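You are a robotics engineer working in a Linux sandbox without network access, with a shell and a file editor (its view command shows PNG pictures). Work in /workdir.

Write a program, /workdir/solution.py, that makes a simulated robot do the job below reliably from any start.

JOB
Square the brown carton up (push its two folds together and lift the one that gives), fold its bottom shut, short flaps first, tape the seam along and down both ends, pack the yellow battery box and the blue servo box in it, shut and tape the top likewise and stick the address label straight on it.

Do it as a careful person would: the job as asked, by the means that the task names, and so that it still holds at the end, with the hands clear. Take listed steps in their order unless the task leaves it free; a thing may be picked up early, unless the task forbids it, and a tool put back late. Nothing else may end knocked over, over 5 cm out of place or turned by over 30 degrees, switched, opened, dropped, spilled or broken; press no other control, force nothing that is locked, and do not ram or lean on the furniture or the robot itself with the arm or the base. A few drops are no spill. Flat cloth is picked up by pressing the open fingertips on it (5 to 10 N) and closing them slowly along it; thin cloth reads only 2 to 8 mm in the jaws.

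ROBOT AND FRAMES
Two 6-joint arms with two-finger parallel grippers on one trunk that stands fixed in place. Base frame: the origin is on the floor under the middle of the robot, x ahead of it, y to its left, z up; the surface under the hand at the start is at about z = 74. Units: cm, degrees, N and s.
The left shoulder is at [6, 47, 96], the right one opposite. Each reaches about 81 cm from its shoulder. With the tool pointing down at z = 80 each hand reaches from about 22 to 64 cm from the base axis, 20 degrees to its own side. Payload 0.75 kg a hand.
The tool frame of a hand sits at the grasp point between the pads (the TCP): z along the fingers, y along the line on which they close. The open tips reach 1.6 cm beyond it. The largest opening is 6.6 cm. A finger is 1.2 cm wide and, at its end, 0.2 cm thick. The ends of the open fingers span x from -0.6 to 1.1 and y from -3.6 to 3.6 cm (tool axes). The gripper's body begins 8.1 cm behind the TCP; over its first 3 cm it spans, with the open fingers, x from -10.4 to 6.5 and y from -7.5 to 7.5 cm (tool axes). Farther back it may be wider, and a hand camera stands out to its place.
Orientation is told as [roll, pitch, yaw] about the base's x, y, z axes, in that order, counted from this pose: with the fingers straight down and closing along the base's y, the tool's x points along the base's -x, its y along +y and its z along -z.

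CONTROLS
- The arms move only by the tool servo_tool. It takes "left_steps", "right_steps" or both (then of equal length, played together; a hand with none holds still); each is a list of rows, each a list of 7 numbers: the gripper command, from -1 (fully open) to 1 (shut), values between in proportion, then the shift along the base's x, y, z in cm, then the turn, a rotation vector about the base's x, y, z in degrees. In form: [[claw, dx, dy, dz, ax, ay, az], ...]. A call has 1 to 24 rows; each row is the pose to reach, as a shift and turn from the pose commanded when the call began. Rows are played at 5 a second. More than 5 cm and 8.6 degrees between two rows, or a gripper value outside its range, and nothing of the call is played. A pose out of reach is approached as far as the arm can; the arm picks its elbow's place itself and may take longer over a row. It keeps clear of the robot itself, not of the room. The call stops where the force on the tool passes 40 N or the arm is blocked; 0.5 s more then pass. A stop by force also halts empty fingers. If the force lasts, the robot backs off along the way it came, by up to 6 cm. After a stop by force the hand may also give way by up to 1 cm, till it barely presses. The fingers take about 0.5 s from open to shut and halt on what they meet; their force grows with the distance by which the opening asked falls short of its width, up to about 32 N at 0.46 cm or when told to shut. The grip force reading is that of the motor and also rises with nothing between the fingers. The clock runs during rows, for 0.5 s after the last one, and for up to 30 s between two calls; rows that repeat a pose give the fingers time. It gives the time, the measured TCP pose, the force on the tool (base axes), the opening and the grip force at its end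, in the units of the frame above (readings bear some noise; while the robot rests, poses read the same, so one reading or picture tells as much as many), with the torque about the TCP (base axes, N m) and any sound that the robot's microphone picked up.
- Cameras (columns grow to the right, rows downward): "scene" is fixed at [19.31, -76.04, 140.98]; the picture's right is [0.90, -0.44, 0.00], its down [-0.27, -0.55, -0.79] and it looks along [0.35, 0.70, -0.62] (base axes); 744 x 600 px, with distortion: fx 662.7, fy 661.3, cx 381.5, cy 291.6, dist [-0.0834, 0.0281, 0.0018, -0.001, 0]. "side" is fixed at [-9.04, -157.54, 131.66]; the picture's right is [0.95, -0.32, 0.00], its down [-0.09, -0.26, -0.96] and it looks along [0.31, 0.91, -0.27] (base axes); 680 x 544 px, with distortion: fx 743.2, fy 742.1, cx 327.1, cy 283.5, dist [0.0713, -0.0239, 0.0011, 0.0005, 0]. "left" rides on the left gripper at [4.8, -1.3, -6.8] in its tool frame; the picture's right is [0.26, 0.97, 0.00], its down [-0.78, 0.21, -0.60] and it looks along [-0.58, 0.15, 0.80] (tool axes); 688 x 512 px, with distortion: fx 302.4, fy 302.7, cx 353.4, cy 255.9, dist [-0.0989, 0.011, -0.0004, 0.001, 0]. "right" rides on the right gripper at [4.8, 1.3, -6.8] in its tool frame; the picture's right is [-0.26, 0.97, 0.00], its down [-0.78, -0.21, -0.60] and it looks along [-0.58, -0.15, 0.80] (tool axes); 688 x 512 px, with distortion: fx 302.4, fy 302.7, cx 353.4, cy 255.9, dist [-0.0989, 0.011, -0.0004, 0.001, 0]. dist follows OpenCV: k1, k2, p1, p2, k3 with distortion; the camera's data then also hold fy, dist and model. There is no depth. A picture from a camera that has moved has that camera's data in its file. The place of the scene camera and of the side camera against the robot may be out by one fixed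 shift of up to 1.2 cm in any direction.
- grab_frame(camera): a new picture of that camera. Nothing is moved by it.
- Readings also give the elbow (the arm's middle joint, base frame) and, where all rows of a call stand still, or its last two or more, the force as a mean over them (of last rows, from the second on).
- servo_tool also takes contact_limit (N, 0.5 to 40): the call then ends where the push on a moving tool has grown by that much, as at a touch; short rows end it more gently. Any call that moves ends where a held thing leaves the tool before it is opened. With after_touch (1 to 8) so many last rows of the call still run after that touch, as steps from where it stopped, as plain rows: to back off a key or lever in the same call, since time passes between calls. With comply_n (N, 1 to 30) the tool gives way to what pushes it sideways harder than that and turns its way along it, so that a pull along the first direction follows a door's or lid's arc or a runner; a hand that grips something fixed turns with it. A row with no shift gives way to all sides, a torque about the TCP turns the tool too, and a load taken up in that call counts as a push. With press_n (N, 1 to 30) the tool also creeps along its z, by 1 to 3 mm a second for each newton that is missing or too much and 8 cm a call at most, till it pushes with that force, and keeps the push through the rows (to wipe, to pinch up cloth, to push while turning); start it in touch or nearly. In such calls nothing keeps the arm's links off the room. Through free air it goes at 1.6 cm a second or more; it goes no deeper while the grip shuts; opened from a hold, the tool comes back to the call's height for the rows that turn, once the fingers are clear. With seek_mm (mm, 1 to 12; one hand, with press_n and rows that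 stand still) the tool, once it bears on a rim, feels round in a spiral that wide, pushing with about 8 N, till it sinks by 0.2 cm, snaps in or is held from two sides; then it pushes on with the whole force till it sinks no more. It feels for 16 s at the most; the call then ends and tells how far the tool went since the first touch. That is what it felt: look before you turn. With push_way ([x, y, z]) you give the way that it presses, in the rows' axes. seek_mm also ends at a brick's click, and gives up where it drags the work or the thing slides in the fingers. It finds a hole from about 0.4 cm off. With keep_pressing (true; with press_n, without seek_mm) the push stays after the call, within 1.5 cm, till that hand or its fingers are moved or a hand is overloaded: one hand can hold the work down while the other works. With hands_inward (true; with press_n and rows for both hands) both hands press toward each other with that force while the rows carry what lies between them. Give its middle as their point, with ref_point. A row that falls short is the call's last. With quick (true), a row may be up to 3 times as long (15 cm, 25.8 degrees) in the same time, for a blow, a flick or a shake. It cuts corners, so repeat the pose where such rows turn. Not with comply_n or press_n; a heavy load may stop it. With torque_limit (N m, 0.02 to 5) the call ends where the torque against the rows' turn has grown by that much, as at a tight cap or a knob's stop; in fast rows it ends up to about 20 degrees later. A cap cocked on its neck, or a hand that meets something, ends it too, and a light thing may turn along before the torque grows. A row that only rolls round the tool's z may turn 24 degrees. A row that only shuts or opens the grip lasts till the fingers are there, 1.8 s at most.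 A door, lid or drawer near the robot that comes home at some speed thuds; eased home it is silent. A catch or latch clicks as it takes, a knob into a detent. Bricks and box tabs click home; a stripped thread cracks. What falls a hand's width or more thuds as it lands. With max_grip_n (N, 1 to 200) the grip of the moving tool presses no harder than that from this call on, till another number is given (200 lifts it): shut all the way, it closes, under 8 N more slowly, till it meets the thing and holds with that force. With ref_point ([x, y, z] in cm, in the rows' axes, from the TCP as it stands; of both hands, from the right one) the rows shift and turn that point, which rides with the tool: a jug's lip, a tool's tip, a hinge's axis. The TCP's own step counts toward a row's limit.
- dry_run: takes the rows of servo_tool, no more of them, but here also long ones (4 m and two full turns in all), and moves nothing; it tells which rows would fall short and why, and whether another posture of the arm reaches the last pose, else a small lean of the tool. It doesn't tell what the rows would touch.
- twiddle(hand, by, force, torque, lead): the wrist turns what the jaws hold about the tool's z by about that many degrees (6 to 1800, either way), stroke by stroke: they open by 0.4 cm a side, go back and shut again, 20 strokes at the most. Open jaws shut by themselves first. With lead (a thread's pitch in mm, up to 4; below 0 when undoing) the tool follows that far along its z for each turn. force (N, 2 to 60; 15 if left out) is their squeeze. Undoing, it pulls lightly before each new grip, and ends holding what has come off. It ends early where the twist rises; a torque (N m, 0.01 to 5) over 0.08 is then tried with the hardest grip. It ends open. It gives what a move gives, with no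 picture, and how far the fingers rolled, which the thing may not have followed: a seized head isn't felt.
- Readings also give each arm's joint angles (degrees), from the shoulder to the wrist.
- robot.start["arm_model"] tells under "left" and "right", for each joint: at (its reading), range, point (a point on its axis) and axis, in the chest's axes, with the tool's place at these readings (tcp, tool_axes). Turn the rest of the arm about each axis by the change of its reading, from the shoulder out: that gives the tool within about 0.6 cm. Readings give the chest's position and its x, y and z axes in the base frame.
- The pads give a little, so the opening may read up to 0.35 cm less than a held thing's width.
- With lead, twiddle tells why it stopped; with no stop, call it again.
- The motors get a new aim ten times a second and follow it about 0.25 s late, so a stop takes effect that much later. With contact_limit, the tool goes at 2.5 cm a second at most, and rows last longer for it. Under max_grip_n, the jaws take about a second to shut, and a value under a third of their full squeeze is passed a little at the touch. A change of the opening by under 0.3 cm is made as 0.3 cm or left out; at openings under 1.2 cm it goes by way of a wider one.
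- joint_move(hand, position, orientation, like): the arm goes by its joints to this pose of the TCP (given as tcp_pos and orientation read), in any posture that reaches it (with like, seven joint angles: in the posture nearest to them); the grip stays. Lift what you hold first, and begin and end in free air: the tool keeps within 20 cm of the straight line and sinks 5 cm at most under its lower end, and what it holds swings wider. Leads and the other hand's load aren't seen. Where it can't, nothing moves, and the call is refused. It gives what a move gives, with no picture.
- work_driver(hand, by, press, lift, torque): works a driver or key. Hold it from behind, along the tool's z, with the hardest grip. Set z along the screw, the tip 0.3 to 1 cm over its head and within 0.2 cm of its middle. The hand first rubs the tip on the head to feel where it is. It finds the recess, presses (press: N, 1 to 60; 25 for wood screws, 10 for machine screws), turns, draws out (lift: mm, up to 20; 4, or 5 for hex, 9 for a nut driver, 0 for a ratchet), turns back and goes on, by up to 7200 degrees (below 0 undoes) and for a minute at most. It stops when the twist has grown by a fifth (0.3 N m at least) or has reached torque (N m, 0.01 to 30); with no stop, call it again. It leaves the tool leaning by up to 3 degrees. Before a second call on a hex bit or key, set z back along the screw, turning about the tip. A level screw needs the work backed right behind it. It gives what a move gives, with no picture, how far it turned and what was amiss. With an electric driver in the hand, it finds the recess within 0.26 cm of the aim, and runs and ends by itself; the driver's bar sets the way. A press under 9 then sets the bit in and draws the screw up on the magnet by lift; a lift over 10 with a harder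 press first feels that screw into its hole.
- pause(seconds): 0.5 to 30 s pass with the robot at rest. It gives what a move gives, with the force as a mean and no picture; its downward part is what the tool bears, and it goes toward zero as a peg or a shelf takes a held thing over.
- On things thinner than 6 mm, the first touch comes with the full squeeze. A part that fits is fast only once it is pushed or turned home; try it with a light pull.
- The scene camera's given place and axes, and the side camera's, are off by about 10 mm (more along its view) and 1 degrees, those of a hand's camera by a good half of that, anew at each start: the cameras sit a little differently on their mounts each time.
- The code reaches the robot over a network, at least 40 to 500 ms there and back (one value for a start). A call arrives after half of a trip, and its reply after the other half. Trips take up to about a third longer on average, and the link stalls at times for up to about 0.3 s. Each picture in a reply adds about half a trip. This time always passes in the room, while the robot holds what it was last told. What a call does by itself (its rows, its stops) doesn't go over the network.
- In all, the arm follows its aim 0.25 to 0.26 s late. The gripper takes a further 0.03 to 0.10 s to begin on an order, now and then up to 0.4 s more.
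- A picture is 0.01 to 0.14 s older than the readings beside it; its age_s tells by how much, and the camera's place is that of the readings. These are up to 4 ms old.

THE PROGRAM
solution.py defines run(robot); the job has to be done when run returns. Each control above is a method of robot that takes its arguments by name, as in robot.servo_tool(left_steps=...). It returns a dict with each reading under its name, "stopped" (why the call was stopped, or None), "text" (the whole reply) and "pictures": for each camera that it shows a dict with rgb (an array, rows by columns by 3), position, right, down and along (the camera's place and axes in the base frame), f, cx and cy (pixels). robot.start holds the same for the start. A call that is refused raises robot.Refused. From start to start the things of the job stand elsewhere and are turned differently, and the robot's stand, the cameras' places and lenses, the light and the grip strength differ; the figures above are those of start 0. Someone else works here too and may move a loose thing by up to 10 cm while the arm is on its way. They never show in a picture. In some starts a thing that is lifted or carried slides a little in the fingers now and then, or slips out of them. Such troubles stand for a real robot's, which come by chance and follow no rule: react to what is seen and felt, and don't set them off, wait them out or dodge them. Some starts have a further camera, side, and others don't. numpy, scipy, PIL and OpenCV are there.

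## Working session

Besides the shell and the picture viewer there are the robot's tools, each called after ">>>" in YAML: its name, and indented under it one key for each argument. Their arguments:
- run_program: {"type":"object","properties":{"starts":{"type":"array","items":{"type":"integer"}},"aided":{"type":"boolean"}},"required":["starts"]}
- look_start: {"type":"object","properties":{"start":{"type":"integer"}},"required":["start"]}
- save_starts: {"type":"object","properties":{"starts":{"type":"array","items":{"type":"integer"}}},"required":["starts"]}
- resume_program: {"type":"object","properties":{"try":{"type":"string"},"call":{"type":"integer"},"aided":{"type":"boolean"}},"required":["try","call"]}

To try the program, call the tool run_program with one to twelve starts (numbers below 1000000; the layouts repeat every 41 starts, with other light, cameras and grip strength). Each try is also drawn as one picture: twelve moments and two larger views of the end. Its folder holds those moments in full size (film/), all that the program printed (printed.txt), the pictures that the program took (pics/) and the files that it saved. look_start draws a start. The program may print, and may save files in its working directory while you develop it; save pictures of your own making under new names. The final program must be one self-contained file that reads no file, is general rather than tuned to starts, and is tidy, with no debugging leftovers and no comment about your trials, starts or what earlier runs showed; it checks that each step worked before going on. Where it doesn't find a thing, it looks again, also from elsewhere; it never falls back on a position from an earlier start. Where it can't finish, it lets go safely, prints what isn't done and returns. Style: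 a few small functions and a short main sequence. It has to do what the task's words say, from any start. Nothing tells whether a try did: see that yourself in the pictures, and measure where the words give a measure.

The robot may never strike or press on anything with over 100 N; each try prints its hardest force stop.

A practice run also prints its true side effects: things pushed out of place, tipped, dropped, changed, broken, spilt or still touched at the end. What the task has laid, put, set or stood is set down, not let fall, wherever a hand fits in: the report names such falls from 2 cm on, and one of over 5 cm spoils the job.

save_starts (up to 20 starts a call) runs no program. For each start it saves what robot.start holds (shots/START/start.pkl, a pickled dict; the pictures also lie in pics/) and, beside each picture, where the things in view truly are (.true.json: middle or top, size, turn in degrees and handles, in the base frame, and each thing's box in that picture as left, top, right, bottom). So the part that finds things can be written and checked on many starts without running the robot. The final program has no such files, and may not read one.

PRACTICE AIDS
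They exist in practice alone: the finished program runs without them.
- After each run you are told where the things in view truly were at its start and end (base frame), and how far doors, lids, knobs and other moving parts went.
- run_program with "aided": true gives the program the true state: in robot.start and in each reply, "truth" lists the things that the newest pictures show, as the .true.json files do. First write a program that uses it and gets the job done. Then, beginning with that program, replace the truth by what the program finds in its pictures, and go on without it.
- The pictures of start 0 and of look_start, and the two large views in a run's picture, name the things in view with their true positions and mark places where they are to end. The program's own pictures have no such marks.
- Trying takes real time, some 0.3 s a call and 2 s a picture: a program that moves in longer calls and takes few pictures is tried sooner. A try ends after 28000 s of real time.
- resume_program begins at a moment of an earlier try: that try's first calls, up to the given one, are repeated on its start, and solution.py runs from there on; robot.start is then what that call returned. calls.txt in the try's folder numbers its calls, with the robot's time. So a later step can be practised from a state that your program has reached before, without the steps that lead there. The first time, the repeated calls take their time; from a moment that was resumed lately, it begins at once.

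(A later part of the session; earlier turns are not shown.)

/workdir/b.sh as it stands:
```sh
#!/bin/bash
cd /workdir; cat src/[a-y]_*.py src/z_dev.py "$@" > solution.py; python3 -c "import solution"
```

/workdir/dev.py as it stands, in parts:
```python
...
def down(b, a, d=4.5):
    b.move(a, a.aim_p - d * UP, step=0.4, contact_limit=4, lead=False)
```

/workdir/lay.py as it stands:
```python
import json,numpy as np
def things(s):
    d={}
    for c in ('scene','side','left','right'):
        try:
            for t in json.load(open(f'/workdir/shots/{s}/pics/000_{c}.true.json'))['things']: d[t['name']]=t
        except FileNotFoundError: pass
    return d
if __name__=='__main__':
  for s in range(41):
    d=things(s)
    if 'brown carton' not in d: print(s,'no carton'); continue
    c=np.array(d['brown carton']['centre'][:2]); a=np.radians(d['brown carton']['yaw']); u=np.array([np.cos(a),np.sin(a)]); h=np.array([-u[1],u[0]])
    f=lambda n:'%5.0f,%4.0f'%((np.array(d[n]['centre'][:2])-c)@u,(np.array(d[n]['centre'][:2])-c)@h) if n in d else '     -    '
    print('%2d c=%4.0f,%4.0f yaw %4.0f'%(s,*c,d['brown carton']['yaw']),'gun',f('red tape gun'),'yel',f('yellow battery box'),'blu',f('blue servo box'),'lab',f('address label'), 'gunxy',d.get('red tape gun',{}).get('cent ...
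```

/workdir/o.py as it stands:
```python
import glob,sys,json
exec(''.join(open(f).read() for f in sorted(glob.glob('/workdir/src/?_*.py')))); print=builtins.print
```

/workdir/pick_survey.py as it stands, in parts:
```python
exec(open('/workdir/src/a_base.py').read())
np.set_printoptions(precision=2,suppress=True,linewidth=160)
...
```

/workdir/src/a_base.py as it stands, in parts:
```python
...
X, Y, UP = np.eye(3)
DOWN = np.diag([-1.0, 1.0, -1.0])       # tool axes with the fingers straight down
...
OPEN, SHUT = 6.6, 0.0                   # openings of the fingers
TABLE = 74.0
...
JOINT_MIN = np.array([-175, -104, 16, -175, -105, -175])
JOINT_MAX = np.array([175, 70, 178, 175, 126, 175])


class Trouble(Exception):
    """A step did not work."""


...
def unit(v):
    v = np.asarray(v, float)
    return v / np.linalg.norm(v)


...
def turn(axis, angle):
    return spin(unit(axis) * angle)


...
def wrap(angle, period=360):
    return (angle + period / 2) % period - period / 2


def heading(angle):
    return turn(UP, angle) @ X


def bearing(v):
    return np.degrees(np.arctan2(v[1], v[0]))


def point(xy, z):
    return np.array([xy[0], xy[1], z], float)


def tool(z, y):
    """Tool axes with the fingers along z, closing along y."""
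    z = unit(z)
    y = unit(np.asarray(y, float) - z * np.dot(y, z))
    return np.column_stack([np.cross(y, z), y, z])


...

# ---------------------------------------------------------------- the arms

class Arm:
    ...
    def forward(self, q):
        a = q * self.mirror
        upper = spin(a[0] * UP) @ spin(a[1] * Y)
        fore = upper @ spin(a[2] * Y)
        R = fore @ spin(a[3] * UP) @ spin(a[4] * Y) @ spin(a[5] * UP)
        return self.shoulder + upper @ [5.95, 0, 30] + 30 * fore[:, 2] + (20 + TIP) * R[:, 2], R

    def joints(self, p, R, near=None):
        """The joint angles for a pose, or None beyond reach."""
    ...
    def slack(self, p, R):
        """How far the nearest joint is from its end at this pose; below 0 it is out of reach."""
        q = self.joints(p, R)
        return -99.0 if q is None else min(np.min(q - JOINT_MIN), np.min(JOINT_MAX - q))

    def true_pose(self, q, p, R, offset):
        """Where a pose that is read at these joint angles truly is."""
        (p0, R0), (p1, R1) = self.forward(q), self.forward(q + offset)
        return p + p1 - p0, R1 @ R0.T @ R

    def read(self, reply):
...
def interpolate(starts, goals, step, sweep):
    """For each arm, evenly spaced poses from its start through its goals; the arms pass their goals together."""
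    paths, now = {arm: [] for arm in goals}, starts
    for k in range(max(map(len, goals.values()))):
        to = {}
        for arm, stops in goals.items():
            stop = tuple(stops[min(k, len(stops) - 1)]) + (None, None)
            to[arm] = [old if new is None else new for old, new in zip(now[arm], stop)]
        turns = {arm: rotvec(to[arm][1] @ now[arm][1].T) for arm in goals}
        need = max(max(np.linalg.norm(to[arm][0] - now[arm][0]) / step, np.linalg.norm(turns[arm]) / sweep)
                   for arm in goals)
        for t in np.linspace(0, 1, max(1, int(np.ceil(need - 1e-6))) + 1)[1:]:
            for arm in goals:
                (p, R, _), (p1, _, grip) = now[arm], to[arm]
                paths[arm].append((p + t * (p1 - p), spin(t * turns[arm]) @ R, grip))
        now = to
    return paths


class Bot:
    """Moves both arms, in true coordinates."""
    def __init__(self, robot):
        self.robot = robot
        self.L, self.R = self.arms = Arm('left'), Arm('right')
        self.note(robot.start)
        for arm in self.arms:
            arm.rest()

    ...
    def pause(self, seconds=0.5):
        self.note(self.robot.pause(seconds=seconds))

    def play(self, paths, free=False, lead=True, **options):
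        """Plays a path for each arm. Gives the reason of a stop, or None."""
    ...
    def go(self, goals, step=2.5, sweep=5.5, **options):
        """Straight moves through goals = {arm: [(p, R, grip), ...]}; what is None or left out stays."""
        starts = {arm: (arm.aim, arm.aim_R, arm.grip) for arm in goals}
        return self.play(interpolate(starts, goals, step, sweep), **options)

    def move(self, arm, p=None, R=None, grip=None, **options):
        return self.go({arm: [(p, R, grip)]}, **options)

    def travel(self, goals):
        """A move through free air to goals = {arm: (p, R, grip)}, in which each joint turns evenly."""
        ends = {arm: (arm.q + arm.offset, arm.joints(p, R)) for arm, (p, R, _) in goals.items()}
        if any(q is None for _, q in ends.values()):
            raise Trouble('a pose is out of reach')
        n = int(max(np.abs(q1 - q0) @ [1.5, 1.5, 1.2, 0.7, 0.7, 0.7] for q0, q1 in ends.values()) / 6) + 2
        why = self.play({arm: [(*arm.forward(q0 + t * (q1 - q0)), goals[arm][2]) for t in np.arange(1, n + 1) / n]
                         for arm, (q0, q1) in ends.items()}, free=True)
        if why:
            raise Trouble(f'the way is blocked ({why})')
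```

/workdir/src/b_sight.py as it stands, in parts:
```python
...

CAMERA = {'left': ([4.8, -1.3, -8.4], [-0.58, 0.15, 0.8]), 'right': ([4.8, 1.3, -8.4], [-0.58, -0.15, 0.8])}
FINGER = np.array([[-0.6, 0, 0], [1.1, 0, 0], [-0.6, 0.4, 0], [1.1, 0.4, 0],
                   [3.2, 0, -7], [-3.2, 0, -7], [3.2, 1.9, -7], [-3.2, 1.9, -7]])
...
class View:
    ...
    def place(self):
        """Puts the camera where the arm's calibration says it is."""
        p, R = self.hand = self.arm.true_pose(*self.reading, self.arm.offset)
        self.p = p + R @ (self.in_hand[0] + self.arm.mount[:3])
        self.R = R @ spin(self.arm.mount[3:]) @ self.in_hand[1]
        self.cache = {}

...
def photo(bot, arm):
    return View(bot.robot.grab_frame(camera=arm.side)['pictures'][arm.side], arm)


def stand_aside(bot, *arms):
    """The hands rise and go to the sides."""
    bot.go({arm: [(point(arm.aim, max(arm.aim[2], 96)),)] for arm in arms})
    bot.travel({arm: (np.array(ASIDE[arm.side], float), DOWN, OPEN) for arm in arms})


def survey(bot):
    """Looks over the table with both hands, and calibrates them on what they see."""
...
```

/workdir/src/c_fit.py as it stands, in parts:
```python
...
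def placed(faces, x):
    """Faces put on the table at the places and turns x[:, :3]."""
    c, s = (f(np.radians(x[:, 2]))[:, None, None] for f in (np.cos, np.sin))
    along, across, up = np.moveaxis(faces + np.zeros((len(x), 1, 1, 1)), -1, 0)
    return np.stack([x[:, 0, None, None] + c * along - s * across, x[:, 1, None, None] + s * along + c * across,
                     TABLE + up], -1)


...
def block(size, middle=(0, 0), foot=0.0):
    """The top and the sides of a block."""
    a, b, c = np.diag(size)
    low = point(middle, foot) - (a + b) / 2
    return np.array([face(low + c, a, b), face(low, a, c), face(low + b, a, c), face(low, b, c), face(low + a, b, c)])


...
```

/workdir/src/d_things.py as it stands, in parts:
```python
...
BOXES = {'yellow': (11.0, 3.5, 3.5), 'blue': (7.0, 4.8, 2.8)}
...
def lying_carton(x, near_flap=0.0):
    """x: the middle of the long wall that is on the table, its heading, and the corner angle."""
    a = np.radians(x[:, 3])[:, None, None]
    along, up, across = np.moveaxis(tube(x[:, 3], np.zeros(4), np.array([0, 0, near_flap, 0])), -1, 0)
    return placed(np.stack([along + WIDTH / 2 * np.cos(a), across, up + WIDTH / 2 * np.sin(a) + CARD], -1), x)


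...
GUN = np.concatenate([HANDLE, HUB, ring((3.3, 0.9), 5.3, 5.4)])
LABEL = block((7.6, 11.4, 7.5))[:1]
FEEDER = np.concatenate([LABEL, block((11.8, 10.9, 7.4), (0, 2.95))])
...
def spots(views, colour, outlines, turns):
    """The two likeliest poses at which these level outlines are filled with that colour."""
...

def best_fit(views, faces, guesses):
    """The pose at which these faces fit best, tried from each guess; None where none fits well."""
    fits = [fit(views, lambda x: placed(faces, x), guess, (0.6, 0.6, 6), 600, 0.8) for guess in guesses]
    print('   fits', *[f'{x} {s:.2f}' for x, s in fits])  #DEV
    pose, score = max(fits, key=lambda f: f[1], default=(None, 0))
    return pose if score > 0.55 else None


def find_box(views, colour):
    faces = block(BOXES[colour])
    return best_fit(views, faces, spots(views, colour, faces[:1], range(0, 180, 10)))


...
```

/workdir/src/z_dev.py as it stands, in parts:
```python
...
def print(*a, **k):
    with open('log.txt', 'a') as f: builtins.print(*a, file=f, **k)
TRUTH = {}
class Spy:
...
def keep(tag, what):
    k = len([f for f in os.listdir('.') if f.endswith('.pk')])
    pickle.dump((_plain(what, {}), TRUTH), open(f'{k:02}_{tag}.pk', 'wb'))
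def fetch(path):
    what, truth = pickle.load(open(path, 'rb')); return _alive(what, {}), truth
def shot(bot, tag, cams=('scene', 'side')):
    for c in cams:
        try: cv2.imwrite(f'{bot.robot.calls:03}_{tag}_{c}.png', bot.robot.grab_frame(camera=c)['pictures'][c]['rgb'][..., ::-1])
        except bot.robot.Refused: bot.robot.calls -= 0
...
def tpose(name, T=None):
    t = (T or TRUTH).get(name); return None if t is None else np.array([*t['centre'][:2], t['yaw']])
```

```bash
cd /workdir && cat > t10.py <<'EOF'
exec(open('/workdir/o.py').read())
from lay import things
def rect(x,s,off=(0,0)):
    return placed(block((*s,1),off)[:1],np.array(x)[None])[0,0,:,:2]
def gap(a,b):
    pts=lambda r:np.concatenate([p+np.linspace(0,1,30)[:,None]*(q-p) for p,q in zip(r,np.roll(r,-1,0))])
    return np.linalg.norm(pts(a)[:,None]-pts(b),axis=-1).min()
for s in range(41):
    T=things(s); y,b,l,c,g=(tpose(n,T) for n in ('yellow battery box','blue servo box','address label','brown carton','red tape gun'))
    if any(v is None for v in (y,b,l,c)): print(s,'missing',y,b,l,c); continue
    Yr,Br,Lr,Fr,Cr=rect(y,(11,3.5)),rect(b,(7,4.8)),rect(l,(7.6,11.4)),rect(l,(11.8,10.9),(0,2.95)),rect(c,(34.3,23.1),(7,0))
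    print('%2d'%s,'Y',y.round().astype(int),'B',b.round().astype(int),'L',l.round().astype(int),'C',c.round().astype(int),'G',None if g is None else g.round().astype(int),'yb %.1f yl %.1f bl %.1f'%(gap(Yr,Br),min(gap(Yr,Lr),gap(Yr,Fr)),min(gap(Br,Lr),gap(Br,Fr))))
EOF
python3 t10.py
```

```text
 0 Y [43  9 88] B [  30    4 -118] L [ 54   8 -87] C [ 38 -13 -77] G None yb 7.1 yl 3.0 bl 14.0
 1 Y [45 21 25] B [ 34  27 150] L [ 59  22 -81] C [ 44   3 -99] G [ 51 -29  -1] yb 4.8 yl 2.2 bl 14.9
 2 Y [  40   18 -170] B [  29   10 -108] L [ 56  14 -99] C [ 41  -9 -98] G None yb 3.8 yl 4.6 bl 17.9
 3 Y [40 16 85] B [30 15 36] L [ 57  14 -89] C [ 43  -8 -84] G None yb 3.8 yl 9.5 bl 17.1
 4 Y [39 14 -6] B [ 29   7 -92] L [ 54  13 -98] C [  44   -9 -113] G None yb 3.1 yl 3.2 bl 16.3
 5 Y [ 45   4 -53] B [ 34  -6 165] L [ 55  -1 -88] C [ 43 -22 -83] G [ 48 -52  -3] yb 8.8 yl 0.1 bl 10.9
 6 Y [ 44  16 -68] B [34 18  0] L [ 53  18 -88] C [  46   -5 -105] G [ 48 -38   6] yb 2.9 yl 1.2 bl 10.4
 7 Y [ 46  12 -40] B [34 10 92] L [ 58   7 -86] C [ 37 -10 -95] G None yb 4.9 yl 0.3 bl 15.6
 8 Y [  32    3 -143] B [  34   16 -101] L [ 56  14 -93] C [ 51  -6 -93] G None yb 4.0 yl 13.7 bl 13.4
 9 Y [ 41   7 -98] B [33  8 82] L [ 56   8 -94] C [  46  -13 -117] G [ 46 -46  -3] yb 4.1 yl 7.1 bl 14.8
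10 Y [ 39   8 -87] B [30  2 33] L [ 53   8 -90] C [  43  -15 -101] G None yb 3.3 yl 6.4 bl 13.3
11 Y [ 48   8 -40] B [36  5 81] L [ 63   8 -90] C [ 37 -12 -93] G None yb 5.1 yl 3.9 bl 19.0
12 Y [43  8 25] B [ 31   7 131] L [ 55  13 -86] C [ 40 -10 -77] G None yb 2.6 yl 0.2 bl 14.0
13 Y [  39   24 -106] B [30 22 24] L [  52   19 -102] C [ 37   2 -90] G None yb 2.3 yl 5.7 bl 11.8
14 Y [ 48  16 169] B [33  9 13] L [ 60  17 -91] C [  45   -6 -118] G None yb 7.0 yl 1.3 bl 18.5
15 Y [ 52   8 152] B [ 38  14 113] L [ 64  13 -91] C [ 44 -10 -68] G None yb 4.6 yl 2.3 bl 16.5
16 missing [  35.3   -0.9 -176. ] [  35.6    8.6 -177. ] [ 48.7   1.2 -98. ] None
17 Y [45 10 43] B [34  7 56] L [  57    4 -107] C [ 40 -15 -91] G [ 45 -46   0] yb 2.4 yl 3.6 bl 14.0
18 Y [ 37  16 173] B [  37   22 -176] L [  56   16 -100] C [ 41  -5 -74] G None yb 1.9 yl 7.2 bl 9.6
19 Y [ 48   7 114] B [37  6 94] L [ 63   9 -89] C [  46  -12 -102] G [ 45 -44   0] yb 4.7 yl 6.1 bl 17.3
20 Y [ 41   9 -80] B [ 31   8 102] L [ 54   9 -87] C [ 41 -11 -86] G None yb 5.2 yl 5.0 bl 13.9
21 Y [ 45  18 -90] B [33 15 44] L [ 55  19 -86] C [ 41  -6 -52] G None yb 6.4 yl 2.3 bl 12.6
22 Y [ 38  10 -92] B [ 30   9 -49] L [ 50  11 -70] C [ 31 -10 -81] G None yb 2.4 yl 3.8 bl 10.8
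23 Y [  46   -2 -120] B [35 -3 21] L [ 55   2 -90] C [ 47 -21 -91] G None yb 3.2 yl 0.1 bl 10.4
24 Y [42 17 54] B [ 31  19 118] L [ 57  15 -91] C [  49   -4 -136] G None yb 3.7 yl 5.4 bl 16.6
25 Y [ 41   6 -66] B [30  6 49] L [ 51   7 -81] C [ 34 -13 -53] G None yb 4.8 yl 1.4 bl 11.7
26 Y [  39   20 -167] B [ 39  12 -23] L [ 63  18 -90] C [ 48  -4 -90] G None yb 2.3 yl 12.8 bl 14.0
27 Y [  44    4 -138] B [ 32   4 152] L [ 58   8 -90] C [ 43 -14 -90] G None yb 4.0 yl 2.6 bl 16.4
28 Y [  43    7 -132] B [32  6  2] L [ 60   8 -81] C [ 41 -12 -74] G None yb 2.8 yl 5.7 bl 18.7
29 Y [ 44   7 -48] B [33  5  8] L [ 63   8 -88] C [  47  -12 -117] G [ 47 -45   9] yb 3.8 yl 8.5 bl 20.9
30 Y [45 23 93] B [ 38  20 -72] L [ 57  20 -84] C [ 37   3 -75] G None yb 2.7 yl 4.6 bl 11.0
31 Y [  36    9 -176] B [ 35  18 156] L [ 56  17 -77] C [ 50  -3 -90] G [ 48 -37  -4] yb 3.7 yl 10.0 bl 9.8
32 Y [47  4 99] B [34 11 17] L [ 58   8 -90] C [ 43 -14 -90] G None yb 6.4 yl 3.8 bl 14.6
33 Y [47  8 86] B [31  0 82] L [ 63   8 -87] C [ 43 -14 -86] G None yb 11.4 yl 8.0 bl 24.0
34 Y [  39   15 -118] B [49 -5 72] L [ 52  19 -97] C [ 28  -4 -86] G None yb 14.3 yl 3.1 bl 14.3
35 Y [37  0  5] B [34 10 38] L [  54    7 -108] C [ 47 -16 -87] G None yb 4.5 yl 5.8 bl 10.4
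36 Y [ 50   9 -70] B [41  5 99] L [ 62   9 -88] C [ 43 -14 -78] G None yb 5.5 yl 2.8 bl 13.1
37 Y [ 44   5 155] B [ 32   1 -12] L [ 59   9 -97] C [ 41 -15 -89] G [ 45 -45  -1] yb 3.3 yl 4.1 bl 17.5
38 Y [ 50  15 -89] B [59 -1 58] L [ 58  18 -90] C [  39    1 -100] G None yb 10.2 yl 0.9 bl 9.2
39 Y [ 44  10 -98] B [ 31   9 -82] L [ 58   6 -87] C [ 41 -11 -80] G None yb 8.1 yl 5.6 bl 18.0
40 Y [41 16 77] B [33 16 81] L [ 53  16 -86] C [ 45  -6 -70] G None yb 3.7 yl 3.5 bl 11.8
```

```bash
cd /workdir && python3 - <<'EOF'
s=open('src/a_base.py').read()
a=s.index('    def travel(')
s=s[:a]+'''    def check(self, why):
        if why:
            raise Trouble(f'a move was cut short ({why})')

    def travel(self, goals):
        """A move through free air to goals = {arm: (p, R, grip)}."""
        ends = {arm: (arm.q + arm.offset, arm.joints(p, R)) for arm, (p, R, _) in goals.items()}
        if any(q is None for _, q in ends.values()):
            raise Trouble('a pose is out of reach')
        n = int(max(np.abs(q1 - q0) @ [1.5, 1.5, 1.2, 0.7, 0.7, 0.7] for q0, q1 in ends.values()) / 6) + 3
        self.check(self.play({arm: [(p, R, goals[arm][2]) for p, R in arm.arc(*ends[arm], n)] for arm in goals},
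                             free=True))

    def reach(self, goals, **options):
        """A straight move through free air that ends exactly at its goals."""
        self.check(self.go(goals, free=True, **options))
        for _ in range(2):
            off = [arm for arm in goals if np.linalg.norm(arm.aim - arm.p) > 0.2]
            if off:
                self.check(self.go({arm: [()] for arm in off}, free=True))

    def bear(self, arm, force, way=-UP, most=4.0):
        """The hand goes on along the way until it pushes with that force."""
        gone = 0
        while gone == 0 or force + arm.force @ way > 0.5:
            step = np.clip((force + arm.force @ way) / 12, 0.3, 0.8)
            gone += step
            if gone > most:
                raise Trouble('the hand meets nothing to press on')
            self.check(self.move(arm, arm.aim + step * way, step=0.5))

    def grip(self, arm, opening, force=200):
        self.check(self.play({arm: [(arm.aim, arm.aim_R, opening)] * 6}, max_grip_n=force))
        return arm.width
'''
s=s.replace('''stop = tuple(stops[min(k, len(stops) - 1)]) + (None, None)''','''stop = tuple(stops[min(k, len(stops) - 1)]) + (None,) * 3''')
s=s.replace('''    def true_pose(self''','''    def arc(self, start, end, n):
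        """Poses at which each joint turns evenly, with the arm raised where the hand would swing low."""
        t = np.linspace(0, 1, n + 1)[:, None]
        for rise in range(0, 25, 3):
            poses = [self.forward(q) for q in start + t * (end - start) - rise * np.sin(np.pi * t) * np.eye(6)[1]]
            lowest = np.array([hand_points(p, R)[:, 2].min() for p, R in poses])
            if lowest.min() > min(lowest[0], lowest[-1], 95) - 0.7:
                break
        return poses[1:]

    def true_pose(self''')
s=s.replace('''class Trouble(''','''FINGER = np.array([[-0.6, 0, 0], [1.1, 0, 0], [-0.6, 0.4, 0], [1.1, 0.4, 0],       # from its inner face
                   [3.2, 0, -7], [-3.2, 0, -7], [3.2, 1.9, -7], [-3.2, 1.9, -7]])
PALM = np.array([[x, y, z] for x, half, z in ((1.5, 7.5, -9.7), (-1.5, 7.5, -9.7), (6.5, 2.5, -8.2), (-10.4, 2.1, -11),
                                              (-7, 2.1, -9.7), (0, 3, -21)) for y in (-half, 0, half)])


class Trouble(''').replace("126, 175])\n\n\nFINGER","126, 175])\nFINGER")
s=s.replace('''# ---------------------------------------------------------------- the arms
''','''def hand_points(p, R, opening=OPEN):
    """Points on the outside of a hand."""
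    finger = np.concatenate([a + np.linspace(0, 1, 6)[:, None] * (b - a)
                             for a, b in zip(FINGER[[1, 0, 3, 2]], FINGER[4:])]) + opening / 2 * Y
    return p + np.concatenate([finger, finger * [1, -1, 1], PALM]) @ R.T


class Frame:
    """A place on the table, with the axes u (its heading) and v (to the left of that)."""

    def __init__(self, pose):
        self.pose = np.array(pose, float)
        self.u, self.v = heading(pose[2]), heading(pose[2] + 90)

    def at(self, u, v, height):
        return point(self.pose, TABLE + height) + u * self.u + v * self.v

    def local(self, points):
        return (points - self.at(0, 0, 0)) @ np.column_stack([self.u, self.v, UP])


# ---------------------------------------------------------------- the arms
''')
s=s.replace('''        self.robot = robot
''','''        self.robot = robot
        self.places = {}        # where things were last seen
''')
open('src/a_base.py','w').write(s)
s=open('src/b_sight.py').read()
a=s.index('CAMERA = '); b=s.index('ASIDE =')
s=s[:a]+'''CAMERA = np.array([4.8, 1.3, -8.4])         # the right hand's, from the fingertips; the left one's is mirrored
SIGHT = np.array([-0.38, -0.12, 0.92])      # the way in which it sees past the fingers best
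'''+s[b:]
s=s.replace('''def stand_aside(''','''def look(bot, arm, target, distance, *sights):
    """Pictures of the target from that distance, looking about along each sight. The hand starts high and empty."""
    views, mirror = [], np.array([1, arm.mirror[0], 1])
    for sight in sights or [-UP]:
        options = []
        for lean, roll in itertools.product((0, 0.2, 0.4, 0.7), range(0, 360, 20)):
            way = unit(unit(sight) + lean * heading(bearing(target - arm.shoulder)))
            R = turn(way, roll) @ tool(way, Y) @ tool(SIGHT * mirror, Y).T
            p = target - distance * way - R @ (CAMERA * mirror)
            q, hand = arm.joints(p, R), hand_points(p, R)
            if arm.slack(p, R) > 6 and q[4] > 15 and abs(q[3]) < 100 and 20 < hand[:, 0].min() < hand[:, 0].max() < 60:
                options.append((np.abs(q - arm.q).sum() + 500 * lean, p, R))
        if options:
            _, p, R = min(options, key=lambda o: o[0])
            bot.travel({arm: (p, R, OPEN)})
            bot.pause()
            views.append(photo(bot, arm))
    if not views:
        raise Trouble('there is no place to look from')
    keep('look', views)  #DEV
    return views


def rise(bot, *arms, height=95):
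    """The hands go straight up, leaning outward where they have to."""
    goals = {}
    for arm in arms:
        p = point(arm.aim, max(arm.aim[2], height))
        while arm.slack(p, arm.aim_R) < -90:
            p = p - heading(bearing(p - arm.shoulder))
        goals[arm] = [(p,)]
    bot.check(bot.go(goals, free=True))


def stand_aside(''').replace("leaning outward where they have to","drawing in where they have to")
s=s.replace('''    bot.go({arm: [(point(arm.aim, max(arm.aim[2], 96)),)] for arm in arms})
''','''    rise(bot, *arms)
''')
open('src/b_sight.py','w').write(s)
s=open('src/d_things.py').read()
s=s.replace('''def best_fit(views, faces, guesses):
    """The pose at which these faces fit best, tried from each guess; None where none fits well."""
    fits = [fit(views, lambda x: placed(faces, x), guess, (0.6, 0.6, 6), 600, 0.8) for guess in guesses]
''','''def best_fit(views, faces, guesses, foot=0.0):
    """The pose at which these faces fit best, tried from each guess; None where none fits well."""
    fits = [fit(views, lambda x: placed(faces + foot * UP, x), guess, (0.6, 0.6, 6), 600, 0.8) for guess in guesses]
''')
s=s.replace('''def find_box(views, colour):
    faces = block(BOXES[colour])
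    return best_fit(views, faces, spots(views, colour, faces[:1], range(0, 180, 10)))
''','''def find_box(views, colour, foot=0.0):
    faces = block(BOXES[colour], foot=foot)
    return best_fit(views, faces, spots(views, colour, faces[:1], range(0, 180, 10)))
''').replace('def best_fit(views, faces, guesses, foot=0.0)','def best_fit(views, faces, guesses)').replace('placed(faces + foot * UP, x)','placed(faces, x)')
open('src/d_things.py','w').write(s)
EOF
cat > src/e_clear.py <<'EOF'


# ---------------------------------------------------------------- making room

FINDERS = {'carton': find_flat_carton, 'gun': find_gun, 'label': find_label,
           'yellow': lambda views: find_box(views, 'yellow'), 'blue': lambda views: find_box(views, 'blue')}
SWEEP = {'left': [(38, 20), (48, 12), (36, 4)], 'right': [(42, -12), (52, -25), (38, -35), (46, -50), (38, -65)]}
GUN_GRIP = (-5.2, -1.7, 0.8)        # on the gun's handle, next to the roll


def locate(bot, name, finder=None):
    """Looks for a thing where it was last seen, and else all over the table."""
    finder = finder or FINDERS[name]
    places = [(arm, xy) for arm in bot.arms for xy in SWEEP[arm.side]]
    if bot.places.get(name) is not None:
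        xy = bot.places[name][:2]
        places.sort(key=lambda place: np.linalg.norm(place[1] - xy))
        places.insert(0, (bot.L if xy[1] > 6 else bot.R, xy))
    for arm, xy in places:
        make_way(bot, arm)
        pose = finder(look(bot, arm, point(xy, TABLE + 2), 32 if name in ('gun', 'carton') else 27))
        if pose is not None:
            bot.places[name] = pose
            versus(name, pose)  #DEV
            return Frame(pose)
    raise Trouble(f'the {name} thing is not to be seen')


def make_way(bot, arm):
    """The other hand stands aside, and this one is high."""
    other = bot.L if arm is bot.R else bot.R
    if abs(other.p[1]) < 30:
        stand_aside(bot, other)
    if arm.p[2] < 88:
        rise(bot, arm, height=89)


def take_stock(bot):
    views = survey(bot)
    for name, finder in FINDERS.items():
        bot.places[name] = finder(views)
    gauge(bot)  #DEV
    for name in FINDERS:
        if bot.places[name] is None:
            locate(bot, name)
    corners = lying_carton(np.append(bot.places['carton'], 2)[None])
    row = min(-43, corners[..., 1].min() - 5)
    bot.parking = {'blue': (34, row, 0), 'yellow': (47, row, 0), 'gun': (45, min(row - 15, bot.places['gun'][1]), 0)}


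def grip_gun(bot, roll):
    """The right hand takes the gun by its handle, with its camera turned by that much. Gives where the gun lay."""
    arm, gun = bot.R, locate(bot, 'gun')
    for _ in range(3):
        p, R = gun.at(*GUN_GRIP), turn(UP, gun.pose[2] + roll) @ DOWN
        bot.travel({arm: (p + 11 * UP, R, OPEN)})
        seen = best_fit([photo(bot, arm)], GUN, [gun.pose])
        if seen is not None and np.linalg.norm(seen[:2] - gun.pose[:2]) < 1:
            bot.reach({arm: [(p + 4.5 * UP, R, 4.6)]})
            bot.check(bot.move(arm, p, step=1))
            if not 1.6 < bot.grip(arm, SHUT) < 2.7:
                raise Trouble('the gun is not in the fingers')
            return gun
        gun = locate(bot, 'gun')
    raise Trouble('the gun is not where it was seen')


def let_go(bot, arm, opening, height=89):
    bot.grip(arm, opening)
    bot.check(bot.move(arm, arm.aim - 5 * arm.aim_R[:, 2], step=1.5, free=True))
    rise(bot, arm, height=height)


def slide_gun(bot, goal):
    """Slides the gun over the table to a place. Gives where it lay."""
    was = grip_gun(bot, 0)
    bot.check(bot.move(bot.R, Frame(goal).at(*GUN_GRIP) + 0.3 * UP, turn(UP, goal[2]) @ DOWN, step=1.5))
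    let_go(bot, bot.R, 4.6)
    bot.places['gun'] = np.array(goal, float)
    if np.any(np.abs(locate(bot, 'gun').pose - goal) > (2.5, 2.5, 12)):
        raise Trouble('the gun has not followed')
    return was.pose


def park_gun(bot):
    bot.places.setdefault('home', bot.places['gun'])
    was = slide_gun(bot, bot.parking['gun'])
    if np.linalg.norm(was[:2] - bot.places['home'][:2]) < 12:
        bot.places['home'] = was


def clearance(bot, points, but):
    """How far the points keep from the table and from the things on it, but one."""
    blocks = [(bot.places[c], block(size)) for c, size in BOXES.items() if c != but and c in bot.places]
    gaps = [points[:, 2] - TABLE + 0.5]
    for pose, faces in blocks + [(bot.places['label'], LABEL), (bot.places['label'], FEEDER[1:])]:
        low, high = faces.min((0, 1)), faces.max((0, 1))
        local = Frame(pose).local(points)
        gaps.append(np.maximum(low - local, local - high).max(1))
    return np.min(gaps)


def box_hold(box, colour, foot, pitch, shift=0.0, roll=0.0):
    """The hand's pose on a box that it takes across, tipped along the box by pitch and across it by roll."""
    R = turn(box.u, roll) @ turn(box.v, pitch) @ turn(UP, box.pose[2]) @ DOWN
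    return box.at(shift, 0, foot + BOXES[colour][2] - 1.9), R


def plan_grasp(bot, colour, foot):
    """The hand and its hold that take a box most upright and clear of other things; best the right hand."""
    options = []
    for arm, half, pitch, roll, shift in itertools.product(bot.arms, (0, 180), range(-45, 46, 15), range(-20, 21, 10),
                                                           (0, -1, 1)):
        box, hold = Frame(bot.places[colour] + (0, 0, half)), (pitch, shift * (BOXES[colour][0] / 4 - 0.7))
        p, R = box_hold(box, colour, foot, *hold, roll)
        if min(arm.slack(p - back * R[:, 2], R) for back in (0, 8)) > 4 and arm.joints(p, R)[4] > 12:
            hand = np.concatenate([hand_points(p - back * R[:, 2], R, BOXES[colour][1] + 1.6) for back in (0, 2)])
            cost = abs(pitch) / 12 + abs(roll) / 4 + abs(shift) + 5 * (arm is bot.L) + abs(arm.joints(p, R)[5]) / 200
            options.append((cost + 15 * max(0, 1 - clearance(bot, hand, colour)), arm, box, hold, roll))
    if not options:
        raise Trouble(f'the {colour} box is out of reach')
    print('   grasp', [(round(o[0], 1), o[1].side, o[3], o[4]) for o in sorted(options, key=lambda o: o[0])[:2]])  #DEV
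    return min(options, key=lambda o: o[0])[1:]


def pick_box(bot, colour, foot, plan=plan_grasp):
    """Finds a box and lifts it a little. Gives the hand and its hold."""
    size = BOXES[colour]
    for _ in range(4):
        locate(bot, colour, lambda views: find_box(views, colour, foot))
        arm, box, hold, roll = plan(bot, colour, foot)
        p, R = box_hold(box, colour, foot, *hold, roll)
        make_way(bot, arm)
        bot.travel({arm: (p - 8 * R[:, 2] + (4 + abs(hold[0]) / 15) * UP, R, OPEN)})
        bot.reach({arm: [(p - 7 * R[:, 2],)]})
        seen = best_fit([photo(bot, arm)], block(size, foot=foot), [box.pose])
        if seen is not None and np.all(np.abs(seen - box.pose) < (1, 1, 8)):
            p, R = box_hold(Frame(seen), colour, foot, *hold, roll)
            bot.reach({arm: [(p - 3.5 * R[:, 2], R, size[1] + 1.6)]})
            bot.check(bot.move(arm, p, step=0.8))
            if abs(bot.grip(arm, SHUT, 15) - size[1]) > 0.6:
                raise Trouble(f'the {colour} box is not in the fingers')
            back = -heading(bot.places['label'][2] + 90)
            bot.check(bot.go({arm: [(p + 3 * UP,), (p + 3.5 * UP + 1.5 * back,), (p + 4.5 * UP + 2 * back,)]}, step=1))
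            return arm, hold
    raise Trouble(f'the {colour} box is not where it was seen')


def put_box(bot, arm, colour, hold, places):
    """Carries the box low to the first of the places (pose, foot) that the hand reaches well, and sets it down."""
    start = arm.aim, arm.aim_R, arm.grip
    for pose, foot in places:
        p, R = box_hold(Frame(pose), colour, foot, *hold)
        path = interpolate({arm: start}, {arm: [(point(p, arm.aim[2]), R), (p + 1.2 * UP,)]}, 2, 4)[arm]
        angles = [arm.joints(*stop[:2]) for stop in path]
        if min(arm.slack(*stop[:2]) for stop in path) > 2 and np.abs(np.diff(angles, axis=0)).max() < 25:
            bot.check(bot.play({arm: path}, free=True))
            bot.check(bot.move(arm, p - 0.2 * UP, step=0.5))
            let_go(bot, arm, BOXES[colour][1] + 1.6)
            bot.places[colour] = np.array(pose, float)
            return foot
    bot.move(arm, arm.aim - 4.3 * UP, step=1)
    raise Trouble(f'there is no way to carry the {colour} box')


def handover_places(bot, colour):
    """Free places that both hands reach, wholly on the flat carton or wholly off it."""
    carton, options = Frame(bot.places['carton']), []
    for pose in itertools.product(range(30, 42, 2), range(-8, 9, 2), range(-180, 180, 30)):
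        corners = placed(block(np.add(BOXES[colour], (1, 1, 0))), np.array([pose]))[0, 0]
        on = np.all(np.abs(carton.local(corners)[:, :2] - (7, 0)) < (17, 11.5), axis=1)
        if corners[:, 0].min() > 27 and clearance(bot, np.vstack([corners, corners.mean(0)]) - UP, colour) > 2:
            far = np.hypot(pose[0] - 6, abs(pose[1]) + 47)
            options.append((far + 12 * (on.any() and not on.all()) + abs(wrap(pose[2] - 40, 180)) / 30, pose, on.mean()))
    return [(pose, 1.1 * share) for _, pose, share in sorted(options)]


def park_box(bot, colour):
    """Takes a box out of the way to where the right hand can fetch it, by way of the left hand if need be."""
    foot = 0.0
    for _ in range(3):
        arm, hold = pick_box(bot, colour, foot)
        if arm is bot.R:
            x, y, _ = bot.parking[colour]
            put_box(bot, arm, colour, hold, [((x, y, a), 0.0) for a in (0, 180, 20, 160, -20, -160, 45, 135)])
            return
        foot = put_box(bot, arm, colour, hold, handover_places(bot, colour))
    raise Trouble(f'the right hand does not get at the {colour} box')


def park_boxes(bot):
    for colour in sorted(BOXES, key=lambda c: bot.places[c][0] + bot.places[c][1]):
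        if bot.places[colour][1] > bot.parking[colour][1] + 3:
            park_box(bot, colour)
EOF
cat >> src/z_dev.py <<'EOF'
NAMES = {'carton': 'brown carton', 'gun': 'red tape gun', 'label': 'address label', 'yellow': 'yellow battery box', 'blue': 'blue servo box'}
GAUGE = [np.zeros(3)]
def mapped(p):
    g = GAUGE[0]; p = np.array(p, float); return point((turn(UP, g[2]) @ point(p, 0))[:2] + g[:2], p[2])
def gauge(bot):
    ns = [n for n in NAMES if bot.places[n] is not None and NAMES[n] in TRUTH]
    def res(g):
        GAUGE[0] = g; return np.concatenate([(mapped(TRUTH[NAMES[n]]['centre']) - bot.places[n])[:2] for n in ns])
    if ns:
        r = least_squares(res, np.zeros(3), loss='soft_l1', f_scale=0.3); GAUGE[0] = bot.gauge = r.x; print('gauge', r.x, ns, r.fun)
def versus(name, pose):
    t = TRUTH.get(NAMES[name])
    if t: print('   seen', name, pose, 'err', (pose - mapped(t['centre']))[:2], round(wrap(pose[2] - t['yaw'] - GAUGE[0][2], 180), 1), 'z', t['centre'][2])
def tr(bot, tag=''):
    s = f'[{bot.robot.calls}] {tag}'
    for a in bot.arms:
        if a.p[2] < 99: s += f' {a.side[0].upper()}{a.p.round(1)} lag{(a.aim - a.p).round(1)} F{a.force.round().astype(int)}'
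    for n, t in sorted(TRUTH.items()):
        if 'now' in t and abs(t['now']) > 0.9 and n not in ('back wall', 'right wall'): s += f' {"".join(w[0] for w in n.split())}={t["now"]:.0f}'
    t = TRUTH.get('brown carton')
    if t: s += f' C{mapped(t["centre"]).round(1)} {t["yaw"] + GAUGE[0][2]:.0f} t{t.get("tilt")}'
    print(s)
def begin(robot, path=None):
    if path is None: return Bot(Spy(robot))
    bot, T = fetch(glob_('/workdir/runs/' + path)); TRUTH.update(T); bot.robot = Spy(robot, bot.calls); GAUGE[0] = getattr(bot, 'gauge', np.zeros(3)); bot.reply = robot.start
    return bot
def glob_(p):
    import glob; return sorted(glob.glob(p))[-1]
def ck(bot, tag):
    bot.pause(); bot.calls = bot.robot.calls; keep('ck_' + tag, bot); print('CKPT', tag, 'call', bot.calls, 'time', bot.robot.time)
def steps(bot, *fs):
    for f in fs:
        print('==', f.__name__)
        try: f(bot)
        except Exception as e:
            print('FAILED', repr(e), traceback.format_exc().split('\n')[-7:-2:2] if isinstance(e, Trouble) else traceback.format_exc()); tr(bot); shot(bot, 'fail', ('scene', 'side', 'left', 'right')); return False
        ck(bot, f.__name__)
    return True
EOF
cat > e.py <<'EOF'
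def run(robot):
    bot = begin(robot); steps(bot, take_stock, park_gun, park_boxes)
EOF
cat > l.sh <<'EOF'
#!/bin/bash
# l.sh [n] : print the last run's logs
cd /workdir; n=${1:-$(ls runs | sort -V | tail -1 | cut -d_ -f1)}; for d in runs/${n}_*; do echo "### $d"; grep -v -E "${SKIP:-^NOTHING}" $d/log.txt | cut -c1-${CUT:-220} | tail -n ${N:-200}; done
EOF
./b.sh e.py
```

```text
(no output)
```

>>> run_program:
  starts: [12,38]
  aided: true

```text
start 12: the program ran to its end; ended at 368 s after 139 calls; force stops 0; side effects: none; picture: runs/076_start12/film.png
truly, at the start (base frame, cm): brown carton middle [39.8, -10.0, 74.2], turned -77.0 degrees; yellow battery box middle [43.2, 8.4, 75.7], turned 25.0 degrees; brown carton inside top [36.0, -10.9, 81.3], turned -77.0 degrees; blue servo box middle [31.4, 6.8, 75.4], turned 131.0 degrees; address label middle [54.6, 12.9, 81.5], turned -86.0 degrees; label feeder middle [57.2, 13.0, 77.7], turned -86.0 degrees; brown carton left top flap middle [46.7, -5.3, 74.8], turned to 0.0 degrees (shut 90.0, open 0.0); brown carton left wall middle [39.1, -7.0, 74.8], turned to 2.0 degrees (shut 90.0, open 0.0); brown carton left bottom flap middle [31.6, -8.8, 74.8], turned to 0.0 degrees (shut 90.0, open 0.0); brown carton front bottom flap middle [31.9, -11.8, 74.2], turned to 0.0 degrees (shut 90.0, open 0.0); brown carton back bottom flap middle [35.1, -25.4, 75.1], turned to 0.0 degrees (shut 90.0, open 0.0); brown carton front top flap middle [47.7, -8.1, 74.2], turned to 0.0 degrees (shut 90.0, open 0.0); brown carton back wall middle [43.0, -23.6, 75.1], turned to 178.0 degrees (shut 90.0, open 0.0); brown carton right bottom flap middle [36.1, -28.3, 74.4], turned to -0.0 degrees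 (shut 90.0, open 0.0); brown carton right wall middle [43.7, -26.5, 74.4], turned to 2.0 degrees (shut 90.0, open 0.0); brown carton back top flap middle [50.9, -21.7, 75.1], turned to 0.0 degrees (shut 90.0, open 0.0)
truly, at the end (base frame, cm): brown carton middle [39.8, -10.0, 74.2], turned -77.0 degrees; yellow battery box middle [47.8, -43.1, 75.7], turned 20.0 degrees; brown carton inside top [36.0, -10.9, 81.3], turned -77.0 degrees; blue servo box middle [34.2, -42.8, 75.4], turned -1.0 degrees; address label middle [54.6, 12.9, 81.5], turned -86.0 degrees; red tape gun middle [45.1, -57.7, 76.9], turned 0.0 degrees; brown carton right wall middle [43.7, -26.5, 74.4], turned to 2.0 degrees (shut 90.0, open 0.0); brown carton right bottom flap middle [36.1, -28.3, 74.4], turned to -0.0 degrees (shut 90.0, open 0.0); brown carton back wall middle [43.0, -23.6, 75.1], turned to 178.0 degrees (shut 90.0, open 0.0); brown carton back bottom flap middle [35.1, -25.4, 75.1], turned to 0.0 degrees (shut 90.0, open 0.0); brown carton right top flap middle [51.2, -24.8, 74.4], turned to -0.0 degrees (shut 90.0, open 0.0); brown carton back top flap middle [50.9, -21.7, 75.1], turned to 0.0 degrees (shut 90.0, open 0.0); brown carton front bottom flap middle [31.9, -11.8, 74.2], turned to 0.0 degrees (shut 90.0, open 0.0); carton leaflet middle [71.5, -17.1, 87.3], turned -94.0 degrees; brown carton front top flap middle [47.7, -8.1, 74.2], turned to 0.0 degrees (shut 90.0, open 0.0); brown carton left wall middle [39.1, -7.0, 74.8], turned to 2.0 degrees (shut 90.0, open 0.0)
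truly, parts that move: brown carton left top flap turns from 90 (shut) to 0 (open) degrees: 0 at the start, 0 to 0 on the way, 0 at the end; brown carton left wall turns from 90 (shut) to 0 (open) degrees: 2 at the start, 2 to 2 on the way, 2 at the end; brown carton left bottom flap turns from 90 (shut) to 0 (open) degrees: 0 at the start, 0 to 0 on the way, 0 at the end; brown carton front bottom flap turns from 90 (shut) to 0 (open) degrees: 0 at the start, 0 to 0 on the way, 0 at the end; brown carton back bottom flap turns from 90 (shut) to 0 (open) degrees: 0 at the start, 0 to 0 on the way, 0 at the end; brown carton front top flap turns from 90 (shut) to 0 (open) degrees: 0 at the start, 0 to 0 on the way, 0 at the end; brown carton back wall turns from 90 (shut) to 0 (open) degrees: 178 at the start, 178 to 178 on the way, 178 at the end; brown carton right bottom flap turns from 90 (shut) to 0 (open) degrees: -0 at the start, -0 to -0 on the way, -0 at the end

start 38: the program ran to its end; ended at 368 s after 149 calls; force stops 0; side effects: none; picture: runs/076_start38/film.png
truly, at the start (base frame, cm): brown carton middle [39.0, 0.8, 74.2], turned -100.0 degrees; yellow battery box middle [49.6, 15.2, 75.7], turned -89.0 degrees; brown carton inside top [35.1, 1.5, 81.3], turned -100.0 degrees; blue servo box middle [59.3, -1.3, 75.4], turned 58.0 degrees; address label middle [58.0, 18.0, 81.5], turned -90.0 degrees; brown carton back wall middle [36.6, -13.0, 75.1], turned to 178.0 degrees (shut 90.0, open 0.0); brown carton back bottom flap middle [28.6, -11.6, 75.1], turned to 0.0 degrees (shut 90.0, open 0.0); brown carton right wall middle [36.0, -16.0, 74.4], turned to 2.0 degrees (shut 90.0, open 0.0); brown carton right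 bottom flap middle [28.4, -14.6, 74.4], turned to -0.0 degrees (shut 90.0, open 0.0); brown carton back top flap middle [44.6, -14.4, 75.1], turned to 0.0 degrees (shut 90.0, open 0.0); brown carton right top flap middle [43.7, -17.3, 74.4], turned to -0.0 degrees (shut 90.0, open 0.0); brown carton front bottom flap middle [31.0, 2.2, 74.2], turned to 0.0 degrees (shut 90.0, open 0.0); brown carton left wall middle [39.5, 3.7, 74.8], turned to 2.0 degrees (shut 90.0, open 0.0); brown carton left bottom flap middle [31.9, 5.1, 74.8], turned to 0.0 degrees (shut 90.0, open 0.0); brown carton front top flap middle [47.0, -0.6, 74.2], turned to 0.0 degrees (shut 90.0, open 0.0); brown carton left top flap middle [47.2, 2.4, 74.8], turned to 0.0 degrees (shut 90.0, open 0.0)
truly, at the end (base frame, cm): brown carton middle [39.0, 0.8, 74.2], turned -100.0 degrees; yellow battery box middle [46.9, -43.2, 75.7], turned 179.0 degrees; brown carton inside top [35.1, 1.5, 81.3], turned -100.0 degrees; blue servo box middle [34.3, -43.3, 75.4], turned 180.0 degrees; address label middle [58.0, 18.0, 81.5], turned -90.0 degrees; red tape gun middle [44.8, -57.7, 76.9], turned 1.0 degrees; brown carton right top flap middle [43.7, -17.3, 74.4], turned to -0.0 degrees (shut 90.0, open 0.0); brown carton back top flap middle [44.6, -14.4, 75.1], turned to 0.0 degrees (shut 90.0, open 0.0); brown carton right wall middle [36.1, -16.0, 74.4], turned to 2.0 degrees (shut 90.0, open 0.0); brown carton back wall middle [36.6, -13.0, 75.1], turned to 178.0 degrees (shut 90.0, open 0.0); brown carton right bottom flap middle [28.4, -14.6, 74.4], turned to -0.0 degrees (shut 90.0, open 0.0); brown carton back bottom flap middle [28.6, -11.6, 75.0], turned to 0.5 degrees (shut 90.0, open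 0.0); carton leaflet middle [75.7, -12.6, 87.3], turned -89.0 degrees
truly, parts that move: brown carton back wall turns from 90 (shut) to 0 (open) degrees: 178 at the start, 178 to 178 on the way, 178 at the end; brown carton back bottom flap turns from 90 (shut) to 0 (open) degrees: 0 at the start, 0 to 0.5 on the way, 0.5 at the end; brown carton right wall turns from 90 (shut) to 0 (open) degrees: 2 at the start, 2 to 2 on the way, 2 at the end; brown carton right bottom flap turns from 90 (shut) to 0 (open) degrees: -0 at the start, -0 to -0 on the way, -0 at the end; brown carton back top flap turns from 90 (shut) to 0 (open) degrees: 0 at the start, 0 to 0 on the way, 0 at the end; brown carton right top flap turns from 90 (shut) to 0 (open) degrees: -0 at the start, -0 to -0 on the way, -0 at the end; brown carton front bottom flap turns from 90 (shut) to 0 (open) degrees: 0 at the start, 0 to 0 on the way, 0 at the end; brown carton left wall turns from 90 (shut) to 0 (open) degrees: 2 at the start, 2 to 2 on the way, 2 at the end
```

```bash
cd /workdir; ./l.sh
```

```text
### runs/076_start12
== take_stock
CAL 5405 1335 [611 600 729 926 906 657 952 691 765 931 958 907 492 685] 0.053 [0.04 1.2 ] 
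 [[ 0.86 -0.16  0.44 -2.47  1.06  0.46 -0.23 -0.43  1.04 -0.97 -0.18  0.09]
 [ 1.    0.23 -0.12 -1.85  1.05 -0.94 -0.11  0.46 -0.76  0.24 -0.09 -0.07]]
   carton [ 39.09  -9.79 -76.5 ] [ 38.88  -9.9  -76.5 ] 0.8732954614527599
   fits [ 42.73 -42.15   0.59] 0.95
   fits [ 53.85  13.17 -86.7 ] 1.23
   fits [42.42  8.69 25.08] 1.36
   fits [ 30.59   6.98 131.22] 1.32
gauge [-0.72 -0.21  0.58] ['carton', 'gun', 'label', 'yellow', 'blue'] [ 0.3   0.09 -0.12 -0.02 -0.1   0.07 -0.03 -0.06  0.02 -0.07]
CKPT take_stock call 64 time 194.5
== park_gun
   fits [ 42.75 -42.32  -0.58] 1.08
   seen gun [ 42.75 -42.32  -0.58] err [ 0.15 -0.14] -0.2 z 76.9
   fits [ 42.75 -42.27  -0.47] 1.11
   fits [ 45.1  -57.62   0.16] 1.12 [ 36.57 -57.56   1.25] 0.21
   seen gun [ 45.1  -57.62   0.16] err [ 0.14 -0.16] -0.4 z 76.9
CKPT park_gun call 83 time 234.7
== park_boxes
   fits [ 30.64   7.05 131.37] 1.58
   seen blue [ 30.64   7.05 131.37] err [0.03 0.14] -0.2 z 75.4
   grasp [(np.float64(1.4), 'right', (0, -1.05), 0), (np.float64(1.6), 'right', (0, 1.05), 0)]
   fits [ 30.55   6.79 131.85] 1.63
   fits
   fits
   fits [42.48  8.73 25.27] 1.56 [42.47  8.73 25.29] 1.56
   seen yellow [42.48  8.73 25.27] err [0.08 0.1 ] -0.3 z 75.7
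   grasp [(np.float64(2.7), 'right', (-30, 0.0), 0), (np.float64(3.2), 'right', (30, 0.0), 0)]
   fits [42.39  8.57 25.43] 1.70
CKPT park_boxes call 139 time 367.7
### runs/076_start38
== take_stock
CAL 5078 1747 [ 732  654  888  628  730  760 1032  599  579  705  782  853  573  641] 0.057 [0.02 1.18] 
 [[-0.61 -0.27 -0.1   1.2   1.21  2.44 -0.3  -0.19 -0.54 -0.18  0.32  0.03]
 [ 0.44 -0.22  0.29 -0.33 -0.48 -2.27 -0.3   0.4   0.7  -0.05  0.51 -0.11]]
   carton [ 38.74   1.02 -99.74] [ 39.04   0.97 -99.75] 0.8689727925651759
   fits [ 43.86 -37.84   6.46] 0.98 [ 32.34 -32.35 -86.09] 0.21
   fits [ 57.86  18.29 -89.83] 1.03
   fits [49.37 15.5  91.7 ] 1.34 [49.36 14.47 90.68] 0.86
   fits [59.21 -0.98 58.28] 1.41
gauge [-0.04 -0.08  0.42] ['carton', 'gun', 'label', 'yellow', 'blue'] [-0.08  0.04 -0.01 -0.12 -0.03  0.05  0.08 -0.01  0.05  0.03]
CKPT take_stock call 64 time 187.6
== park_gun
   fits [ 43.81 -37.85   6.19] 1.02 [ 34.25 -40.57 -67.96] 0.22
   seen gun [ 43.81 -37.85   6.19] err [-0.03  0.1 ] 0.8 z 76.9
   fits [ 43.86 -38.01   5.4 ] 1.05
   fits [ 45.15 -57.56   0.81] 1.04 [ 43.6  -57.58   0.82] 0.62
   seen gun [ 45.15 -57.56   0.81] err [-0.04 -0.11] -0.6 z 76.9
CKPT park_gun call 85 time 229.8
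== park_boxes
   fits [59.16 -0.97 58.6 ] 1.49
   seen blue [59.16 -0.97 58.6 ] err [-0.11 -0.03] 0.2 z 75.4
   grasp [(np.float64(4.7), 'right', (45, 0.0), 0), (np.float64(5.7), 'right', (45, 1.05), 0)]
   fits [ 59.18  -0.99 238.41] 1.53
   fits [49.32 15.44 91.69] 1.82 [49.32 15.46 91.54] 1.81
   seen yellow [49.32 15.44 91.69] err [-0.12 -0.04] 0.3 z 75.7
   grasp [(np.float64(13.5), 'left', (15, 0.0), 20), (np.float64(13.7), 'left', (15, -2.05), 20)]
   fits [ 49.36  15.53 271.34] 1.58
   fits [31.69  0.18 60.88] 1.74 [31.69  0.18 60.88] 1.74
   seen yellow [31.69  0.18 60.88] err [-0.17  0.03] -0.5 z 76.9
   grasp [(np.float64(0.0), 'right', (0, 0.0), 0), (np.float64(1.0), 'right', (0, 2.05), 0)]
   fits [31.71  0.26 61.3 ] 1.52
CKPT park_boxes call 149 time 368.2
```

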